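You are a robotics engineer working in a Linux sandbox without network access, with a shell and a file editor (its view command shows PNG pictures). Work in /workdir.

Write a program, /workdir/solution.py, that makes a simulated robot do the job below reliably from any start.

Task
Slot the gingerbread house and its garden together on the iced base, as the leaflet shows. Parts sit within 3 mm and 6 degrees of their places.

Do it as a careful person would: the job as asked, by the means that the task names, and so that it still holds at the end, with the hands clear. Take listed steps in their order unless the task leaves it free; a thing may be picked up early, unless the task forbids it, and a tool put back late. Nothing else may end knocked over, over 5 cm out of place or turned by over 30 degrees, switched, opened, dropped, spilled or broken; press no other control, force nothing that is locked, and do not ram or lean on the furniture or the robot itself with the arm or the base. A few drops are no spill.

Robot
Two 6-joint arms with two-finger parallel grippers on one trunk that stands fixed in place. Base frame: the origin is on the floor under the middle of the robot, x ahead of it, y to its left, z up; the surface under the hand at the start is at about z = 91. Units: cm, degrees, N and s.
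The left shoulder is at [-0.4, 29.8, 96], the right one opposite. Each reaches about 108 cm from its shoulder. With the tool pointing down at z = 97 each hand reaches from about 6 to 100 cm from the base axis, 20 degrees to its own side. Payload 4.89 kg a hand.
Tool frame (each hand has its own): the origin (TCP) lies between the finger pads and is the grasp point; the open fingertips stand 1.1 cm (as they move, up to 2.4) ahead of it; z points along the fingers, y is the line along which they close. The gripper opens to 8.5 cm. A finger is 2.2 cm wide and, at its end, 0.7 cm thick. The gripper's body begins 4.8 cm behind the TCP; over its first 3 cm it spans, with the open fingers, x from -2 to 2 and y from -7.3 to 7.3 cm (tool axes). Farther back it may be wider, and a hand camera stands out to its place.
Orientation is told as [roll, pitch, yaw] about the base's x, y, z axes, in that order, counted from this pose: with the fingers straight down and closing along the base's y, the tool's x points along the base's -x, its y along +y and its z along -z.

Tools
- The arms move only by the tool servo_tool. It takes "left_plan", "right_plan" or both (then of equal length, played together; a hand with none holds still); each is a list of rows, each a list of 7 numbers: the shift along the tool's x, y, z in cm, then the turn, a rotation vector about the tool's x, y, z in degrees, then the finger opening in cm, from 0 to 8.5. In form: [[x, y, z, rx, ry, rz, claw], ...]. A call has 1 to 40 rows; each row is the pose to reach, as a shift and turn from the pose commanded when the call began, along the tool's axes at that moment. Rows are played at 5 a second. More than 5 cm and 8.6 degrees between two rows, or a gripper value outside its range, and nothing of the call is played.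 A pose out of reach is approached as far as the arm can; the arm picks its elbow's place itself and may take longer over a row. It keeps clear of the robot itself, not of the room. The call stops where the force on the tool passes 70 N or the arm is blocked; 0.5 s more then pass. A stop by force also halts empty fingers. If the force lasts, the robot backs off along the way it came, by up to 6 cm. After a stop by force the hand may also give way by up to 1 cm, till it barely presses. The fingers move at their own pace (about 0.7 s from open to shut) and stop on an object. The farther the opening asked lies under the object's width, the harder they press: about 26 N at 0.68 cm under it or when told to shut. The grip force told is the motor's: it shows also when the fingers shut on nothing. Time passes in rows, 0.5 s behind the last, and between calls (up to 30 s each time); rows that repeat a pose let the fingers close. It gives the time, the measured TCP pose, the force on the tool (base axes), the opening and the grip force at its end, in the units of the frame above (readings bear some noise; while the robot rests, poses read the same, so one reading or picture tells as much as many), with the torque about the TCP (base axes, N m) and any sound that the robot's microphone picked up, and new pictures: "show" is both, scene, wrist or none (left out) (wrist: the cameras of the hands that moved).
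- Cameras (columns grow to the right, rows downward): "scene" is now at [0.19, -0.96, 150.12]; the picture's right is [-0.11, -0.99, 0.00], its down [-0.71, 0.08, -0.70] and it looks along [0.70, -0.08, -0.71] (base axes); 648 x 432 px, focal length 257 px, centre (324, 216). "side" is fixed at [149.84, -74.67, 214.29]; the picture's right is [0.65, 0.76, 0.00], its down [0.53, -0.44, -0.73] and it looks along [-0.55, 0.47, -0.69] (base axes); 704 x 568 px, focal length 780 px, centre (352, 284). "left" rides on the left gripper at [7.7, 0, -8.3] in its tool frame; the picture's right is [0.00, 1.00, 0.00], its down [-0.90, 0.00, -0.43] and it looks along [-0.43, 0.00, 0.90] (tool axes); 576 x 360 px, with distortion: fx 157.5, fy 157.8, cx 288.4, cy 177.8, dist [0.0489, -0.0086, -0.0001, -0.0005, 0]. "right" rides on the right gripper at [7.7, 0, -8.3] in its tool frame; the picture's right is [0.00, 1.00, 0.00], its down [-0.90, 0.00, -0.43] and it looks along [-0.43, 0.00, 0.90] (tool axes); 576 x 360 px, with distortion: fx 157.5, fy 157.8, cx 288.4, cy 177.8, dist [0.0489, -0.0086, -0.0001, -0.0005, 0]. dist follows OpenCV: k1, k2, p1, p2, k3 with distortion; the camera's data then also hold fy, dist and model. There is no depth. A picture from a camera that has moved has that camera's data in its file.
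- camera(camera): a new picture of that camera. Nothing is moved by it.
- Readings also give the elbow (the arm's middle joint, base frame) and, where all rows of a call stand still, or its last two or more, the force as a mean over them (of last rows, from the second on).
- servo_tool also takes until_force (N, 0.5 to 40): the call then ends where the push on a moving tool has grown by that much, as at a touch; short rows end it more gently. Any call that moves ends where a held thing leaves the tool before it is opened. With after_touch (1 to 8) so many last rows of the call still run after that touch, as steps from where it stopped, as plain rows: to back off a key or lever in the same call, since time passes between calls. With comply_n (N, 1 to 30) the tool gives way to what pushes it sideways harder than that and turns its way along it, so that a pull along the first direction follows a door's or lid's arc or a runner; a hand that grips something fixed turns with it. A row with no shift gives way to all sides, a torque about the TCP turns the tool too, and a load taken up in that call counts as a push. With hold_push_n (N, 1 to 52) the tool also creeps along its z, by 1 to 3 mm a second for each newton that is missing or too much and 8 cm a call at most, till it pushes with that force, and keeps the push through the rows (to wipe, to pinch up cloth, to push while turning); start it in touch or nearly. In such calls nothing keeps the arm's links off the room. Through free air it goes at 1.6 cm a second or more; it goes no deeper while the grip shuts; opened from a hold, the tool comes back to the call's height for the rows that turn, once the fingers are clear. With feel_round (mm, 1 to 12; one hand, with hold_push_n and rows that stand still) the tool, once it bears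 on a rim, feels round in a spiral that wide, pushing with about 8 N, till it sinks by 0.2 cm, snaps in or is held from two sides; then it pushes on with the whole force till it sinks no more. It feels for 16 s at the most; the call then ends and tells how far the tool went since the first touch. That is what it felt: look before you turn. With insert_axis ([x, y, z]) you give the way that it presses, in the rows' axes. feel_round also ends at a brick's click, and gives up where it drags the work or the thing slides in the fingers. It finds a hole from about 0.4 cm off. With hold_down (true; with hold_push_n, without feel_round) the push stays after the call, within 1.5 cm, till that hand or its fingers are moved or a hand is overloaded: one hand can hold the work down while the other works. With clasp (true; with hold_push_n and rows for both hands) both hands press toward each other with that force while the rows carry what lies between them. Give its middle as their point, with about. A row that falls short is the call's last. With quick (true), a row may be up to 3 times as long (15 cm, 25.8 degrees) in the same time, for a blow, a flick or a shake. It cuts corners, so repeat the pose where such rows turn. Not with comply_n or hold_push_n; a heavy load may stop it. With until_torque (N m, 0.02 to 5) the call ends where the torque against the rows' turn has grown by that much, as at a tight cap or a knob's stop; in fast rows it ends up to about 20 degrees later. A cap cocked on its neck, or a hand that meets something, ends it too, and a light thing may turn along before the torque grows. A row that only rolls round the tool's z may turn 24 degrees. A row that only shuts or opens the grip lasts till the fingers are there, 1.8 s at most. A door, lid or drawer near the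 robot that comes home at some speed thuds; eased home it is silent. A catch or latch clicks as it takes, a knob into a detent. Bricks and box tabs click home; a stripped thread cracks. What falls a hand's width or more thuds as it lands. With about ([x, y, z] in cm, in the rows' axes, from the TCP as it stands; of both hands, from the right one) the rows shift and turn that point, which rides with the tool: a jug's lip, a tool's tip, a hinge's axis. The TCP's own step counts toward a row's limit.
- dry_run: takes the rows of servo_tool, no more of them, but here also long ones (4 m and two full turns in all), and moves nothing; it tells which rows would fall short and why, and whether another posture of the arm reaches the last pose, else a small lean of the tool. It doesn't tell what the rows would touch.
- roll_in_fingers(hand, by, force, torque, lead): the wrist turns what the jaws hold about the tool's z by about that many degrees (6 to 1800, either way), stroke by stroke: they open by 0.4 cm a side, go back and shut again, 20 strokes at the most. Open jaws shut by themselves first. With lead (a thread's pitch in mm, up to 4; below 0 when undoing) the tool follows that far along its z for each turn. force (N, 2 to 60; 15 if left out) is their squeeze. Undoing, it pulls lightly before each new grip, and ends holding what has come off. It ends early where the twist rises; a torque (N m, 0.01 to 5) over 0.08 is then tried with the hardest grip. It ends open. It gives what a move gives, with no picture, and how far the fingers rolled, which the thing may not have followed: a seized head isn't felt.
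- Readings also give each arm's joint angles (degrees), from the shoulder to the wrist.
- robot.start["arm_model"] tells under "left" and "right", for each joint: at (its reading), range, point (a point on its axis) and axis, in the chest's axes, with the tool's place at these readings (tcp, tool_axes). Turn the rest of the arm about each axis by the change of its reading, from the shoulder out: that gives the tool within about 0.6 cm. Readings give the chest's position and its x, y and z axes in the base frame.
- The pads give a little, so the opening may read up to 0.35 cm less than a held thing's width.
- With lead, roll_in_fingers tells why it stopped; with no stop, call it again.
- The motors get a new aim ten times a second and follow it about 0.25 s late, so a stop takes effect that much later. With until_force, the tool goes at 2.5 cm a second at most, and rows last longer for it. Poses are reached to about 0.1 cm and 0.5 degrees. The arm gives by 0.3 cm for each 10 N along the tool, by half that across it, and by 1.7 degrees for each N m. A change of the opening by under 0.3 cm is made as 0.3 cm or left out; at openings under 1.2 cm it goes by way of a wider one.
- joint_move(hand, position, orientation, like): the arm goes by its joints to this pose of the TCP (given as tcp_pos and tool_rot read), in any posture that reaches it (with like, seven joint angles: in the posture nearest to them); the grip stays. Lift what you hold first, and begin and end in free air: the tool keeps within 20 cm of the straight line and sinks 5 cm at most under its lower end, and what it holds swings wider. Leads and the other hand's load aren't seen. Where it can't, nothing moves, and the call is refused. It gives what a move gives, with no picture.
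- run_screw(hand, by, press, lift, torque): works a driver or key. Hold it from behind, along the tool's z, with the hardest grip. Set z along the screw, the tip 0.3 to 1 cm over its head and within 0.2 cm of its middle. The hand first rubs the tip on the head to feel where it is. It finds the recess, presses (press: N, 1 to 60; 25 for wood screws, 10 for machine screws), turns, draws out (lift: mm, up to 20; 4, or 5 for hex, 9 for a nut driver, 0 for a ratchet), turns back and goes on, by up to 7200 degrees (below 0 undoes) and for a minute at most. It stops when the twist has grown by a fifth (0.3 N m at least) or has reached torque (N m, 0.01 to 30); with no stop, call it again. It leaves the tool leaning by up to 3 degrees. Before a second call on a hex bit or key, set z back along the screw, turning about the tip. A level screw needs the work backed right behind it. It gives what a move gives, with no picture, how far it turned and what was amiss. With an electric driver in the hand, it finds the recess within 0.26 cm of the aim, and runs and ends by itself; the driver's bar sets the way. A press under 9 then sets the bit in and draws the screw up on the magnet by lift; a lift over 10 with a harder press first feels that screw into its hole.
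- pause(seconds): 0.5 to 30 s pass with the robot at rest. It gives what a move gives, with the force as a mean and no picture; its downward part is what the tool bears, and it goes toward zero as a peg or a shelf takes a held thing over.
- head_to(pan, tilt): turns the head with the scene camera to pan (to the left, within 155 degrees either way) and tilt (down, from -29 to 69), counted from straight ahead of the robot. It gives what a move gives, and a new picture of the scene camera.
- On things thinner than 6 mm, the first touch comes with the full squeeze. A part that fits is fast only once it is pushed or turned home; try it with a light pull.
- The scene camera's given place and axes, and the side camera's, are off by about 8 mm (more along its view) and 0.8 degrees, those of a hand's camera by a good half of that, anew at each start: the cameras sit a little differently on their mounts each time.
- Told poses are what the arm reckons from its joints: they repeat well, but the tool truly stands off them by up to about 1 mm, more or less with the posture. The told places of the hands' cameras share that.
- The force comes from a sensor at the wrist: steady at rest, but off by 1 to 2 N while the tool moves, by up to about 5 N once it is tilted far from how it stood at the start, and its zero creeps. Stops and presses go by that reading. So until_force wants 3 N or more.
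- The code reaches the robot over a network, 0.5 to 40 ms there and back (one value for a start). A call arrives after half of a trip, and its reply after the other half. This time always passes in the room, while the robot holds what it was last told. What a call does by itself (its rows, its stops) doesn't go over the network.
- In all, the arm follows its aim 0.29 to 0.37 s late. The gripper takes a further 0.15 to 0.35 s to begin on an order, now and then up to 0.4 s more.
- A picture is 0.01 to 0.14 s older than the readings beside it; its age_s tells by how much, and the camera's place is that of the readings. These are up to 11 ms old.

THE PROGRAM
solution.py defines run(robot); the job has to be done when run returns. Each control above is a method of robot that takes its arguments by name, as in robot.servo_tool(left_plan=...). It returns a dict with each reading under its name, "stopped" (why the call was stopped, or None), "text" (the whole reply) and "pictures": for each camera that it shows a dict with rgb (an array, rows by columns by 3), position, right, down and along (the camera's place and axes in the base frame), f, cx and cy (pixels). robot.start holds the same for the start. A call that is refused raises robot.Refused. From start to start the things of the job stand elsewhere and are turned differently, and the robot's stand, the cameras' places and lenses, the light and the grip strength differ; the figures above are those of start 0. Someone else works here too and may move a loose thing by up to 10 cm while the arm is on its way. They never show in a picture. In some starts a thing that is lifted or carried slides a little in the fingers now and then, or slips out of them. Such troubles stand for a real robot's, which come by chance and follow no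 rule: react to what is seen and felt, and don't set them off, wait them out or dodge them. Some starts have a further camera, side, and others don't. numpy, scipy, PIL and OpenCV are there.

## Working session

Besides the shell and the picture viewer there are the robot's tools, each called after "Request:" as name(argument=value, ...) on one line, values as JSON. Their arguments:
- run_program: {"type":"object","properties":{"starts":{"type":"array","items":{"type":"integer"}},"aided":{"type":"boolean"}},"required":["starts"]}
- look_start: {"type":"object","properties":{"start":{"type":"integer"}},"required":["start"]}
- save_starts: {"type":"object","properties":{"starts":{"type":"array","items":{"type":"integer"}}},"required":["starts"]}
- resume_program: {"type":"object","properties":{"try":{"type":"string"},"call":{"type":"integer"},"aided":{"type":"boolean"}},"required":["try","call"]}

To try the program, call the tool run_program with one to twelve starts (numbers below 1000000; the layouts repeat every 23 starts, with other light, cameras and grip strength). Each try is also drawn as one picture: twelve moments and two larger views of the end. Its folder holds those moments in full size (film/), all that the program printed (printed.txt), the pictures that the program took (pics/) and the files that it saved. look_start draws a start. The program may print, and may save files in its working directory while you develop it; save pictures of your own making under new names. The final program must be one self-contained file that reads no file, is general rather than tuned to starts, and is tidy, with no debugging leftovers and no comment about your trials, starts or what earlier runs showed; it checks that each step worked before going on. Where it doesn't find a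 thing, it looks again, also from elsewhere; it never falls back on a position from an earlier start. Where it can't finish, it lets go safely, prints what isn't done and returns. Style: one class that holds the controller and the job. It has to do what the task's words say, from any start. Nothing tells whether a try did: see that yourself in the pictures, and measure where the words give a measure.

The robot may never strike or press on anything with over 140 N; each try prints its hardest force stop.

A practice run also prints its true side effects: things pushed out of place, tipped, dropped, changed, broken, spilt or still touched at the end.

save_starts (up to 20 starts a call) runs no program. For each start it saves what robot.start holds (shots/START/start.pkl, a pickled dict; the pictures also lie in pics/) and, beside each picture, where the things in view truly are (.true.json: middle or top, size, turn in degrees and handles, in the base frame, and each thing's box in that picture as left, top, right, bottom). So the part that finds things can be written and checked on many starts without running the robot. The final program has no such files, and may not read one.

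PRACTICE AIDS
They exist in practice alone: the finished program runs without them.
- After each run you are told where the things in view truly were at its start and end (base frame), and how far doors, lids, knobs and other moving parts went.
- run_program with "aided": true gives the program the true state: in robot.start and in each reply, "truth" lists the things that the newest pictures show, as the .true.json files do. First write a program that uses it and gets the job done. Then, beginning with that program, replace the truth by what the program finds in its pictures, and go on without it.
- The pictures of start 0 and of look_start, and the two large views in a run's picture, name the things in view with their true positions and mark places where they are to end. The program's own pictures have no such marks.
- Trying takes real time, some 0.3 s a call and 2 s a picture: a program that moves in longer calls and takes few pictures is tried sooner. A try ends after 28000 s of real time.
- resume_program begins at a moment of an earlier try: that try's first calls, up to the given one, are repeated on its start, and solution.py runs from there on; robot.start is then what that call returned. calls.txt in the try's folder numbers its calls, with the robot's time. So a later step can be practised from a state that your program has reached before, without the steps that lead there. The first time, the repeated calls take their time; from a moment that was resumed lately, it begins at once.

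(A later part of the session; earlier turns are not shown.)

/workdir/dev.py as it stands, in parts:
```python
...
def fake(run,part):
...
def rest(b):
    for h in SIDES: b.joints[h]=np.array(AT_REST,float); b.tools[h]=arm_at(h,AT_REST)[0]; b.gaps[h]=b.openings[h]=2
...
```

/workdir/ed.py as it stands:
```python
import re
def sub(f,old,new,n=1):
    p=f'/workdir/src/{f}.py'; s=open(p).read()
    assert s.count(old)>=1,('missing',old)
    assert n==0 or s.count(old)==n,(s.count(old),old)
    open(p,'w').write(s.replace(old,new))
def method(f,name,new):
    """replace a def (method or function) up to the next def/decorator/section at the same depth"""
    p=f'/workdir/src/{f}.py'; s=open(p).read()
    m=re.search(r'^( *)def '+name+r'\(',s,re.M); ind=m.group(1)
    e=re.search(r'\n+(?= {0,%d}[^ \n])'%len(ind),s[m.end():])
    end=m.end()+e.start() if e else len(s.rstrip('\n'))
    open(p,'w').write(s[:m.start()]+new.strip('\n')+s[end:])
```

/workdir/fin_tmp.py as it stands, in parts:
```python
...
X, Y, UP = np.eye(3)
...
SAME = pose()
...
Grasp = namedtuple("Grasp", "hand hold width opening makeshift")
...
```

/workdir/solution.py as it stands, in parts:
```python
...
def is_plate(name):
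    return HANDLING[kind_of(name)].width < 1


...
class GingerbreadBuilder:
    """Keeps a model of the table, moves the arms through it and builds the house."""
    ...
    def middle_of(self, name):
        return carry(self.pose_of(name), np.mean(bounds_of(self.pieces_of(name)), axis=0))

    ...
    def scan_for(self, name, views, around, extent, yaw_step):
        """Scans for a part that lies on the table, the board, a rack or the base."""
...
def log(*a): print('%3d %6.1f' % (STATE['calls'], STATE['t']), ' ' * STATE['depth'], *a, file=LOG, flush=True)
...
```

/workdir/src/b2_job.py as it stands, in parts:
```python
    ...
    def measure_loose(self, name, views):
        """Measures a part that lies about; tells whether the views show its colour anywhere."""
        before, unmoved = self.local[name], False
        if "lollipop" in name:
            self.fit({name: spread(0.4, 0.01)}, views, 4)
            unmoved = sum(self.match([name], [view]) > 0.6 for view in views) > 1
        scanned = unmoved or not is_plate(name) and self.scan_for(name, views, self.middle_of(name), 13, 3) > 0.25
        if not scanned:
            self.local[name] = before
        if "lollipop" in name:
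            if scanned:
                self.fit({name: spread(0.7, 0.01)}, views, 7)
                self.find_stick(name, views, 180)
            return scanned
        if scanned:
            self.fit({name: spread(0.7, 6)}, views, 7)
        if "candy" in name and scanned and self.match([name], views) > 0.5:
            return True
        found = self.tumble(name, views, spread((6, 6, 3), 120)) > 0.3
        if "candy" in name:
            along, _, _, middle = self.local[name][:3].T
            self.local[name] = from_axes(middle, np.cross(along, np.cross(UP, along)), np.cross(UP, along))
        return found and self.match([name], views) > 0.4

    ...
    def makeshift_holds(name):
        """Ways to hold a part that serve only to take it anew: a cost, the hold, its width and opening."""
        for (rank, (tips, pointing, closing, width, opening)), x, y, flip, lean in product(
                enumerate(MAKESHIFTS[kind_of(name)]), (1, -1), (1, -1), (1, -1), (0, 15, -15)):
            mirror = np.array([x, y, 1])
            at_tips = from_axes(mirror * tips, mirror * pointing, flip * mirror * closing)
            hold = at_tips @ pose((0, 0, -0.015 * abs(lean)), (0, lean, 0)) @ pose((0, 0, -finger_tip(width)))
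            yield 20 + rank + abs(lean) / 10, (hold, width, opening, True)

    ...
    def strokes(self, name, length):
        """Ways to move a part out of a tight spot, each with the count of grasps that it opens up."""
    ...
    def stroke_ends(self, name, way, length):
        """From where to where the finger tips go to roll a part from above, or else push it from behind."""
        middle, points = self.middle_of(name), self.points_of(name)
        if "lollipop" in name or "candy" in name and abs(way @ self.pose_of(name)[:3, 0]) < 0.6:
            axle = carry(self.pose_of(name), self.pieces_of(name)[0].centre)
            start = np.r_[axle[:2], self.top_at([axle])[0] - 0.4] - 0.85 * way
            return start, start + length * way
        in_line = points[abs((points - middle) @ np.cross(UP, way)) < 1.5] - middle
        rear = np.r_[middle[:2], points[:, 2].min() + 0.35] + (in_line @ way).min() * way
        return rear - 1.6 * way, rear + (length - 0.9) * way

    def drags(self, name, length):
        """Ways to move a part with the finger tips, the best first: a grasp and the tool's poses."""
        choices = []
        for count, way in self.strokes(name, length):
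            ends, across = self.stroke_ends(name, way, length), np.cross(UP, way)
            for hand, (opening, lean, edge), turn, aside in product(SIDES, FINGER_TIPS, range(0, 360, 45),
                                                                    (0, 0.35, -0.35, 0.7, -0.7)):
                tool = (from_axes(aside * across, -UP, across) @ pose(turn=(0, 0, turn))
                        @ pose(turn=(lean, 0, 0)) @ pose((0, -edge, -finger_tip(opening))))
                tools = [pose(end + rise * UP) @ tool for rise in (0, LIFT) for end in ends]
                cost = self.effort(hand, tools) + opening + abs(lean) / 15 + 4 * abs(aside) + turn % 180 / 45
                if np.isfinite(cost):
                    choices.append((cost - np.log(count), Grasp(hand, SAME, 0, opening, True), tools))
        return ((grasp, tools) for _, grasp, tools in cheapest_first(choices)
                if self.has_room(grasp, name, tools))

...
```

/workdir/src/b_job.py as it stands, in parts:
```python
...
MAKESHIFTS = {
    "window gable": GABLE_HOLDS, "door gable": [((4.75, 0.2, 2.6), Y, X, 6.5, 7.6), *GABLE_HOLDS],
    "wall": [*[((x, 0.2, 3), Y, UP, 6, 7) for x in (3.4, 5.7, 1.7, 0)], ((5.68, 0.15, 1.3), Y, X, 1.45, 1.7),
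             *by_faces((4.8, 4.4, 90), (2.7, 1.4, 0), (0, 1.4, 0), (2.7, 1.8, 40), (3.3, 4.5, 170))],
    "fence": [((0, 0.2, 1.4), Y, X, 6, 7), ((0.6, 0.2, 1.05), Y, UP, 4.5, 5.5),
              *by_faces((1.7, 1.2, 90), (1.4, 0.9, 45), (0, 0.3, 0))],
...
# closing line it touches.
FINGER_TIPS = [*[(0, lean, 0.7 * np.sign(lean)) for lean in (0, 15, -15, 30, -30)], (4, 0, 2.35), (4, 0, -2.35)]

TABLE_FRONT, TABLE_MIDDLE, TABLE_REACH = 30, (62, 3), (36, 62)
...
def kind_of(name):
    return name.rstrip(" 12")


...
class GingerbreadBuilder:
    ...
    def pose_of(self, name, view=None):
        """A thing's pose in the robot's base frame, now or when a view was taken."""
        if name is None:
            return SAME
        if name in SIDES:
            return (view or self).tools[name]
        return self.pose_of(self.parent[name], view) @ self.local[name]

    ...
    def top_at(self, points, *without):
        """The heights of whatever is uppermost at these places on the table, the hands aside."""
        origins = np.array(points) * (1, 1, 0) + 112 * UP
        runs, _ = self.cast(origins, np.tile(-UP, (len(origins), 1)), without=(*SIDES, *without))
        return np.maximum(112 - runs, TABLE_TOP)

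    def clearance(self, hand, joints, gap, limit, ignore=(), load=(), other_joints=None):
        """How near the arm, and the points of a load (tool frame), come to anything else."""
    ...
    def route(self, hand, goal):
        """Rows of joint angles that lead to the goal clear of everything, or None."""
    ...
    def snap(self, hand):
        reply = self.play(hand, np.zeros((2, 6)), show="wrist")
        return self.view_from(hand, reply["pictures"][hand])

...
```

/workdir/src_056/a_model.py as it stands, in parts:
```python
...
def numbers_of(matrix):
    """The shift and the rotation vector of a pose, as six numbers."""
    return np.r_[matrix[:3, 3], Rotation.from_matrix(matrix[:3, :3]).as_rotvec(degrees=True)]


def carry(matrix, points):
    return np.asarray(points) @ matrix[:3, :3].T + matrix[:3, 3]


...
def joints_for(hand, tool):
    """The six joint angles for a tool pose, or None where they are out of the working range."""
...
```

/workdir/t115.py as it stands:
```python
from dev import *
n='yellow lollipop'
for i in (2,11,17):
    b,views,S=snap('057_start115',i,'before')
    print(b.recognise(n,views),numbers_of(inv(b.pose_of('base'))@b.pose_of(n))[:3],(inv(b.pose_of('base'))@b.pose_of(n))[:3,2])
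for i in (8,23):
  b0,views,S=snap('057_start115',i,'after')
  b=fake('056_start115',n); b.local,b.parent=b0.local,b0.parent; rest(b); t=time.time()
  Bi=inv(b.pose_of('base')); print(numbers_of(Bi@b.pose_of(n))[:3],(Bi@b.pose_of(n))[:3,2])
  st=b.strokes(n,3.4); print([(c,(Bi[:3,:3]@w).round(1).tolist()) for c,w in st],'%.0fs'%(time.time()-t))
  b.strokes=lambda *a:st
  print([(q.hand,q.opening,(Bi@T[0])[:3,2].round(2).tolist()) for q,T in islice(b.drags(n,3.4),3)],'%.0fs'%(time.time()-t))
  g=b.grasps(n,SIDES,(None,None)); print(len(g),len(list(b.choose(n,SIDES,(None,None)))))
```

```bash
cd /workdir && cat > e1.py <<'EOF'
from ed import *
sub('b_job','''FINGER_TIPS = [*[(0, lean, 0.7 * np.sign(lean)) for lean in (0, 15, -15, 30, -30)], (4, 0, 2.35), (4, 0, -2.35)]
''','''FINGER_TIPS = [*[(0, lean, 0.7 * np.sign(lean)) for lean in range(-60, 61, 15)], (4, 0, 2.35), (4, 0, -2.35)]
''')
sub('b2_job','''        for (rank, (tips, pointing, closing, width, opening)), x, y, flip, lean in product(
                enumerate(MAKESHIFTS[kind_of(name)]), (1, -1), (1, -1), (1, -1), (0, 15, -15)):
''','''        leans = (0, 15, -15, 35, -35) if "lollipop" in name else (0, 15, -15)
        for (rank, (tips, pointing, closing, width, opening)), x, y, flip, lean in product(
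                enumerate(MAKESHIFTS[kind_of(name)]), (1, -1), (1, -1), (1, -1), leans):
''')
EOF
python3 e1.py; sed -i 's/^for i in (2,11,17)/for i in ()/' t115.py; timeout 300 python3 t115.py
```

```text
[-3.93 -2.    1.17] [-0.68  0.73  0.11]
[(6, [0.8, -0.7, 0.0]), (6, [-0.7, -0.8, -0.0]), (25, [-0.2, -1.0, -0.0]), (24, [0.3, -0.9, 0.0])] 4s
[('left', 0, [-0.85, 0.17, -0.5]), ('left', 0, [-0.85, 0.17, -0.5])] 14s
0 0
[-3.96 -2.04  1.2 ] [-0.68  0.72  0.12]
[(7, [0.7, -0.7, 0.0]), (3, [-0.7, -0.7, -0.0]), (25, [-0.2, -1.0, -0.0]), (24, [0.3, -1.0, 0.0])] 4s
[('left', 0, [-0.84, 0.21, -0.5]), ('left', 0, [-0.84, 0.21, -0.5])] 13s
0 0
```

```bash
cd /workdir && cat > e1.py <<'EOF'
from ed import *
sub('b2_job','''        leans = (0, 15, -15, 35, -35) if "lollipop" in name else (0, 15, -15)
''','')
sub('b2_job','''(1, -1), (1, -1), (1, -1), leans):''','''(1, -1), (1, -1), (1, -1), (0, 15, -15)):''')
sub('b2_job','''        scanned = unmoved or not is_plate(name) and self.scan_for(name, views, self.middle_of(name), 13, 3) > 0.25
''','''        scanned = unmoved or (not is_plate(name)
                              and self.scan_for(name, views, self.middle_of(name), 13, 3) > 0.25)
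''')
EOF
python3 e1.py; ./mks 056_start115 143 "yellow lollipop" 707; cat >> solution.py <<'EOF'
_asm2 = GingerbreadBuilder.assemble
GingerbreadBuilder.assemble = lambda s, n: _asm2(s, n) if n == 'yellow lollipop' else True
GingerbreadBuilder.inspect = lambda s: []
ATTEMPTS = 6
EOF
```

```text
{'left': 1.9, 'right': 3.6}
```

Request:
resume_program(try="056_start115", call=707, aided=true)

```text
start 115: the program ran to its end; ended at 2849 s after 93 calls; force stops 0; side effects: none; picture: runs/058_start115/film.png
truly, at the start (base frame, cm): iced base middle [52.3, 0.2, 93.4], turned 46.0 degrees; window gable middle [75.7, 28.3, 99.1], turned -86.0 degrees; door gable middle [71.3, 28.0, 99.1], turned -86.0 degrees; gingerbread wall middle [66.8, 27.7, 95.5], turned -86.0 degrees; gingerbread roof middle [46.6, 26.1, 93.5], turned -97.0 degrees; gingerbread wall middle [62.3, 27.5, 95.5], turned -86.0 degrees; gingerbread roof middle [52.2, -37.9, 93.5], turned -70.0 degrees; candy stick middle [62.4, -27.7, 93.6], turned 4.0 degrees; lower tree half middle [75.4, -21.8, 96.9], turned -86.0 degrees; lower tree half middle [76.1, -31.8, 96.9], turned -86.0 degrees; pointed tree half middle [79.6, -21.5, 97.4], turned -86.0 degrees; pointed tree half middle [80.3, -31.5, 97.4], turned -86.0 degrees; gingerbread fence middle [71.2, -22.1, 94.8], turned -86.0 degrees; gingerbread fence middle [71.9, -32.1, 94.8], turned -86.0 degrees; red lollipop middle [81.2, 6.4, 94.2], turned 178.0 degrees; yellow lollipop middle [48.7, -25.4, 92.5], turned 42.0 degrees
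truly, at the end (base frame, cm): iced base middle [52.3, 0.2, 93.4], turned 46.0 degrees; window gable middle [43.0, 2.9, 100.0], turned 46.0 degrees; door gable middle [49.5, -3.5, 100.0], turned 46.0 degrees; gingerbread wall middle [49.8, 3.2, 97.6], turned 136.0 degrees; gingerbread roof middle [43.1, -3.6, 104.1], turned -134.0 degrees; gingerbread wall middle [42.8, -3.9, 97.6], turned 136.0 degrees; gingerbread roof middle [50.9, 2.0, 104.0], turned 33.0 degrees; candy stick middle [46.4, 0.1, 107.0], turned -141.0 degrees; lower tree half middle [54.8, 10.8, 97.8], turned 46.0 degrees; lower tree half middle [62.1, 3.9, 97.8], turned 46.0 degrees; pointed tree half middle [54.8, 10.8, 99.5], turned 136.0 degrees; pointed tree half middle [62.0, 4.0, 99.5], turned 136.0 degrees; gingerbread fence middle [71.2, -22.1, 94.8], turned -86.0 degrees; gingerbread fence middle [71.9, -32.1, 94.8], turned -86.0 degrees; red lollipop middle [50.3, -9.8, 96.6], turned -136.0 degrees; yellow lollipop middle [53.0, -4.0, 95.4], turned 119.0 degrees
Not done: yellow lollipop, fence 1, fence 2
cpu 126
```

```bash
cd /workdir; cut -c1-220 runs/058_start115/log.txt | grep -v "scan#\|recognise_base\|set_fingers\|find_stick\|measure_held" | sed 's/  */ /g' | cut -c1-130 | sed -n '1,/assemble yellow/p' | head -36
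```

```text
714 2408.1 recognise#2 yellow lollipop False mid [50.61 -2.23 93.19] yaw 92.6 tilt 126.7 [0.0, 0.0, 0.0] 
720 2421.2 recognise#4 yellow lollipop True mid [53.02 -4.13 95.55] yaw 82.4 tilt 83.8 [0.97, 0.0, 0.79] 
726 2438.3 recognise#6 yellow lollipop True mid [52.94 -4. 95.42] yaw 83.2 tilt 83.6 [0.8, 1.0, 0.81] 
727 2444.4 reach_for yellow lollipop NO GRASP 
733 2487.0 drag yellow lollipop left F [ 0.11 -1.18 0.17] (13s)
740 2510.8 recognise#8 yellow lollipop True mid [52.93 -4.02 95.46] yaw 83.4 tilt 83.5 [0.85, 0.67, 0.97] 
741 2516.8 reach_for yellow lollipop NO GRASP 
746 2556.7 drag yellow lollipop left F [ 0.44 -1.21 0.64] (13s)
753 2579.8 recognise#10 yellow lollipop True mid [52.94 -4.02 95.47] yaw 83.2 tilt 82.6 [0.85, 0.0, 0.97] 
754 2585.8 reach_for yellow lollipop NO GRASP 
759 2626.1 drag yellow lollipop left F [ 0.43 -1.39 0.37] (14s)
766 2649.2 recognise#12 yellow lollipop True mid [52.94 -4.01 95.4 ] yaw 83.0 tilt 82.6 [0.92, 0.0, 1.0] 
767 2655.2 reach_for yellow lollipop NO GRASP 
772 2696.0 drag yellow lollipop left F [ 0.27 -1.25 0.45] (14s)
779 2719.8 recognise#14 yellow lollipop True mid [52.93 -4.02 95.46] yaw 84.0 tilt 83.2 [0.86, 0.0, 0.94] 
780 2725.8 reach_for yellow lollipop NO GRASP 
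785 2766.5 drag yellow lollipop left F [ 0.33 -1.5 0.53] (13s)
792 2789.6 recognise#16 yellow lollipop True mid [52.93 -4.04 95.45] yaw 83.0 tilt 82.4 [0.93, 0.0, 0.97] 
793 2795.7 reach_for yellow lollipop NO GRASP 
793 2795.7 drag yellow lollipop None F [-0.1 0. 0.3] (39s)
799 2842.9 recognise#18 yellow lollipop True mid [52.94 -4.02 95.43] yaw 83.3 tilt 82.4 [0.96, 0.0, 0.95] 
799 2842.9 assemble yellow lollipop ==== False (126s)
```

```bash
cd /workdir && cat > e1.py <<'EOF'
from ed import *
sub('b2_job','''            start = np.r_[axle[:2], self.top_at([axle])[0] - 0.4] - 0.85 * way
''','''            top = points[norm(points[:, :2] - axle[:2], axis=1) < 1, 2].max()
            start = np.r_[axle[:2], top - 0.4] - 0.85 * way
''')
EOF
python3 e1.py; cat > t115.py <<'EOF'
from dev import *
n='yellow lollipop'
for i in (8,):
  b0,views,S=snap('057_start115',i,'after')
  b=fake('056_start115',n); b.local,b.parent=b0.local,b0.parent; rest(b); t=time.time()
  Bi=inv(b.pose_of('base')); print(numbers_of(Bi@b.pose_of(n))[:3],(Bi@b.pose_of(n))[:3,2])
  st=b.strokes(n,3.4); print(carry(Bi,np.array(b.stroke_ends(n,st[2][1],3.4))))
  b.strokes=lambda *a:st
  for q,T in islice(b.drags(n,3.4),4):
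    print(q.hand,q.opening,(Bi@T[0])[:3,2],(Bi@T[0])[:3,1],(Bi@T[1]-Bi@T[0])[:3,3],[round(float(b.clearance(q.hand,joints_for(q.hand,x),q.opening,2,[n])),2) for x in T],b.route(q.hand,T[2]) is not None,'%.0fs'%(time.time()-t))
EOF
timeout 300 python3 t115.py; sed -n '/    def top_at/,/^$/p' src/b_job.py;  sed -n '/    def lose/,/^$/p' src/b_job.py
```

```text
[-3.93 -2.    1.17] [-0.68  0.73  0.11]
[[-3.77 -1.16  1.98]
 [-4.42 -4.5   1.98]]
right 0 [-0.06  0.86 -0.5 ] [-0.04  0.5   0.87] [ 2.56 -2.23  0.  ] [0.38, 1.39, 0.24, 1.43] True 15s
right 0 [-0.06  0.86 -0.5 ] [ 0.04 -0.5  -0.87] [ 2.56 -2.23  0.  ] [0.38, 1.39, 0.24, 1.43] True 15s
    def top_at(self, points, *without):
        """The heights of whatever is uppermost at these places on the table, the hands aside."""
        origins = np.array(points) * (1, 1, 0) + 112 * UP
        runs, _ = self.cast(origins, np.tile(-UP, (len(origins), 1)), without=(*SIDES, *without))
        return np.maximum(112 - runs, TABLE_TOP)

    def lose(self, name, near):
        """Notes that a part is loose, on whatever there is about a point."""
        middle = np.r_[near[:2], self.top_at([near], name) + 1.5]
        self.put(name, pose(middle - self.middle_of(name)) @ self.pose_of(name))
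        self.unsure.add(name)
```

```bash
cd /workdir && ./mks 056_start115 143 "yellow lollipop" 707; cat >> solution.py <<'EOF'
_asm2 = GingerbreadBuilder.assemble
GingerbreadBuilder.assemble = lambda s, n: _asm2(s, n) if n == 'yellow lollipop' else True
GingerbreadBuilder.inspect = lambda s: []
ATTEMPTS = 4
EOF
```

```text
{'left': 1.9, 'right': 3.6}
```

Request:
resume_program(try="056_start115", call=707, aided=true)

```text
start 115: the program ran to its end; ended at 2676 s after 58 calls; force stops 0; side effects: none; picture: runs/059_start115/film.png
truly, at the start (base frame, cm): iced base middle [52.3, 0.2, 93.4], turned 46.0 degrees; window gable middle [75.7, 28.3, 99.1], turned -86.0 degrees; door gable middle [71.3, 28.0, 99.1], turned -86.0 degrees; gingerbread wall middle [66.8, 27.7, 95.5], turned -86.0 degrees; gingerbread roof middle [46.6, 26.1, 93.5], turned -97.0 degrees; gingerbread wall middle [62.3, 27.5, 95.5], turned -86.0 degrees; gingerbread roof middle [52.2, -37.9, 93.5], turned -70.0 degrees; candy stick middle [62.4, -27.7, 93.6], turned 4.0 degrees; lower tree half middle [75.4, -21.8, 96.9], turned -86.0 degrees; lower tree half middle [76.1, -31.8, 96.9], turned -86.0 degrees; pointed tree half middle [79.6, -21.5, 97.4], turned -86.0 degrees; pointed tree half middle [80.3, -31.5, 97.4], turned -86.0 degrees; gingerbread fence middle [71.2, -22.1, 94.8], turned -86.0 degrees; gingerbread fence middle [71.9, -32.1, 94.8], turned -86.0 degrees; red lollipop middle [81.2, 6.4, 94.2], turned 178.0 degrees; yellow lollipop middle [48.7, -25.4, 92.5], turned 42.0 degrees
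truly, at the end (base frame, cm): iced base middle [52.3, 0.2, 93.4], turned 46.0 degrees; window gable middle [43.0, 2.8, 100.0], turned 46.0 degrees; door gable middle [49.5, -3.4, 100.0], turned 46.0 degrees; gingerbread wall middle [49.7, 3.4, 97.6], turned 136.0 degrees; gingerbread roof middle [43.1, -3.5, 104.0], turned -134.0 degrees; gingerbread wall middle [42.7, -3.8, 97.6], turned 136.0 degrees; gingerbread roof middle [49.2, 3.0, 104.0], turned 46.0 degrees; candy stick middle [46.2, -0.3, 107.3], turned -134.0 degrees; lower tree half middle [54.9, 10.8, 97.8], turned 46.0 degrees; lower tree half middle [62.1, 4.0, 97.8], turned 46.0 degrees; pointed tree half middle [54.8, 10.8, 99.5], turned 136.0 degrees; pointed tree half middle [62.0, 4.0, 99.5], turned 136.0 degrees; gingerbread fence middle [71.2, -22.1, 94.8], turned -86.0 degrees; gingerbread fence middle [71.9, -32.1, 94.8], turned -86.0 degrees; red lollipop middle [50.3, -9.7, 96.6], turned -136.0 degrees; yellow lollipop middle [53.2, -3.9, 95.4], turned 119.0 degrees
Not done: yellow lollipop, fence 1, fence 2
cpu 76
```

```bash
cd /workdir; cut -c1-220 runs/059_start115/log.txt | grep -v "scan#\|recognise_base\|set_fingers\|find_stick\|measure_held" | sed 's/  */ /g' | cut -c1-120 | sed -n '1,/assemble yellow/p' | head -30
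```

```text
714 2408.3 recognise#1 yellow lollipop True mid [52.9 -4.02 95.44] yaw 12.8 tilt 82.7 [0.98, 0.47, 0.0] 
715 2414.3 reach_for yellow lollipop NO GRASP 
721 2458.3 drag yellow lollipop right F [ 2.12 -1.69 -2.03] (15s)
727 2472.4 recognise#3 yellow lollipop True mid [53.21 -4.04 95.54] yaw 20.1 tilt 85.4 [0.98, 0.92, 0.0] 
728 2478.7 reach_for yellow lollipop NO GRASP 
731 2511.1 STOP stopped in row 22 (right hand): touch; the commanded pose now lies on the row's line, as far along as th
733 2521.9 drag yellow lollipop right F [ 2.45 -2.17 -2.12] (17s)
740 2541.3 recognise#5 yellow lollipop True mid [53.13 -3.75 95.19] yaw 7.8 tilt 74.6 [1.0, 0.6, 0.27] 
741 2547.1 reach_for yellow lollipop NO GRASP 
744 2579.9 STOP stopped in row 23 (right hand): touch; the commanded pose now lies on the row's line, as far along as th
746 2590.9 drag yellow lollipop right F [ 2.19 -1.87 -2.24] (17s)
752 2604.6 recognise#7 yellow lollipop True mid [53.17 -3.99 95.47] yaw 14.8 tilt 83.7 [0.98, 1.0, 0.88] 
753 2611.3 reach_for yellow lollipop NO GRASP 
756 2643.1 STOP stopped in row 22 (right hand): touch; the commanded pose now lies on the row's line, as far along as th
758 2654.1 drag yellow lollipop right F [ 2.06 -2.37 -2.08] (16s)
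764 2670.2 recognise#9 yellow lollipop True mid [53.16 -4.02 95.48] yaw 15.7 tilt 84.1 [0.95, 0.97, 0.33] 
764 2670.2 assemble yellow lollipop ==== False (76s)
```

```bash
cd /workdir && cat > e1.py <<'EOF'
from ed import *
sub('b2_job','''            ends, across = self.stroke_ends(name, way, length), np.cross(UP, way)
''','''            ends, across = self.stroke_ends(name, way, length), np.cross(UP, way)
            skid = (way @ self.pose_of(name)[:3, 2]) ** 2 * ("lollipop" in name)  # it rolls across its stick
''')
sub('b2_job','''choices.append((cost - np.log(count), Grasp(hand, SAME, 0, opening, True), tools))''','''choices.append((cost + 6 * skid - np.log(count), Grasp(hand, SAME, 0, opening, True), tools))''')
EOF
python3 e1.py; ./mk final; awk 'length>112 {print FILENAME": "FNR": "length}' solution.py; cp solution.py fin_tmp.py; (timeout 200 python3 synth.py 17 18 > s17.out 2>&1 &); timeout 100 python3 t115.py | cut -c1-150; sed -n '/    def strokes/,/    def bare_spots/p' src/b2_job.py
```

```text
solution.py: 1565: 113
[-3.93 -2.    1.17] [-0.68  0.73  0.11]
[[-3.77 -1.16  1.98]
 [-4.42 -4.5   1.98]]
right 0 [-0.06  0.86 -0.5 ] [-0.04  0.5   0.87] [ 2.56 -2.23  0.  ] [0.38, 1.39, 0.24, 1.43] True 16s
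right 0 [-0.06  0.86 -0.5 ] [ 0.04 -0.5  -0.87] [ 2.56 -2.23  0.  ] [0.38, 1.39, 0.24, 1.43] True 16s
    def strokes(self, name, length):
        """Ways to move a part out of a tight spot, each with the count of grasps that it opens up."""
        was, points = self.pose_of(name), self.points_of(name) + 0.3 * UP
        things = [thing for thing in self.local if thing != name and self.pieces_of(thing)]

        def room(shift):
            return min(distance_to(self.pieces_of(thing), carry(inv(self.pose_of(thing)), points + shift),
                                   np.zeros(len(points)), 0.1) for thing in things)

        found = []
        for way in (slanted(yaw_of(was) + turn, 0, 1) for turn in range(0, 360, 30)):
            if min(room(far * way) for far in np.arange(length, 0.5, -0.7)) > room(0) - 0.1:
                count = 0
                for self.local[name] in (pose(0.5 * length * way) @ was, pose(1.3 * length * way) @ was):
                    count += len(self.grasps(name, SIDES, ()))
                found.append((count, way))
        self.put(name, was)
        return [(count, way) for count, way in found if count]

    def stroke_ends(self, name, way, length):
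        """From where to where the finger tips go to roll a part from above, or else push it from behind."""
        middle, points = self.middle_of(name), self.points_of(name)
        if "lollipop" in name or "candy" in name and abs(way @ self.pose_of(name)[:3, 0]) < 0.6:
            axle = carry(self.pose_of(name), self.pieces_of(name)[0].centre)
            top = points[norm(points[:, :2] - axle[:2], axis=1) < 1, 2].max()
            start = np.r_[axle[:2], top - 0.4] - 0.85 * way
            return start, start + length * way
        in_line = points[abs((points - middle) @ np.cross(UP, way)) < 1.5] - middle
        rear = np.r_[middle[:2], points[:, 2].min() + 0.35] + (in_line @ way).min() * way
        return rear - 1.6 * way, rear + (length - 0.9) * way

    def drags(self, name, length):
        """Ways to move a part with the finger tips, the best first: a grasp and the tool's poses."""
        choices = []
        for count, way in self.strokes(name, length):
            ends, across = self.stroke_ends(name, way, length), np.cross(UP, way)
            skid = (way @ self.pose_of(name)[:3, 2]) ** 2 * ("lollipop" in name)  # it rolls across its stick
            for hand, (opening, lean, edge), turn, aside in product(SIDES, FINGER_TIPS, range(0, 360, 45),
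                                                                    (0, 0.35, -0.35, 0.7, -0.7)):
                tool = (from_axes(aside * across, -UP, across) @ pose(turn=(0, 0, turn))
                        @ pose(turn=(lean, 0, 0)) @ pose((0, -edge, -finger_tip(opening))))
                tools = [pose(end + rise * UP) @ tool for rise in (0, LIFT) for end in ends]
                cost = self.effort(hand, tools) + opening + abs(lean) / 15 + 4 * abs(aside) + turn % 180 / 45
                if np.isfinite(cost):
                    choices.append((cost + 6 * skid - np.log(count), Grasp(hand, SAME, 0, opening, True), tools))
        return ((grasp, tools) for _, grasp, tools in cheapest_first(choices)
                if self.has_room(grasp, name, tools))

    def bare_spots(self, hand, radius):
```

```bash
cd /workdir && cat > e1.py <<'EOF'
from ed import *
sub('b2_job','top - 0.4] - 0.85','top - 0.55] - 0.85')
sub('b2_job','''            skid = (way @ self.pose_of(name)[:3, 2]) ** 2 * ("lollipop" in name)  # it rolls across its stick
''','''            skid = (way @ self.pose_of(name)[:3, 2]) ** 2 * ("lollipop" in name)  # it rolls across its stick
            merit = np.log(count) - 6 * skid
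''')
sub('b2_job','cost + 6 * skid - np.log(count), Grasp','cost - merit, Grasp')
EOF
python3 e1.py; ./mk final; awk 'length>112 {print FILENAME": "FNR": "length}' solution.py; sleep 75; cat s17.out; cp -r src src_060; cp solution.py final_060.py; head -8 solution.py; tail -5 solution.py; grep -n -i "debug\|pickle\|open(\|truth\|trial\|start [0-9]" solution.py
```

```text
17 board 82 21 -88 base 58 -5 139 ok ['drag red lollipop', 'drag red lollipop', 'set_down red lollipop'] 81s
"""Slots the gingerbread house and its garden together on the iced base.

Every thing is modelled as a set of convex pieces. The same models serve to find the things in
the pictures, to measure their poses by their edges, and to keep the hands clear of them.
Lengths are in cm, angles in degrees, forces in N. A pose is a 4 x 4 matrix.
"""
from collections import namedtuple
from functools import lru_cache
        print("Not done: " + ", ".join(left) if left else "The house and its garden are complete.")


def run(robot):
    GingerbreadBuilder(robot).build()
781:        def is_open(a, b):
796:            closed = next((leg for leg in legs if not is_open(*leg)), None)
987:        def errors(trial):
988:            for name, six in zip(spreads, trial.reshape(-1, 6)):
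```

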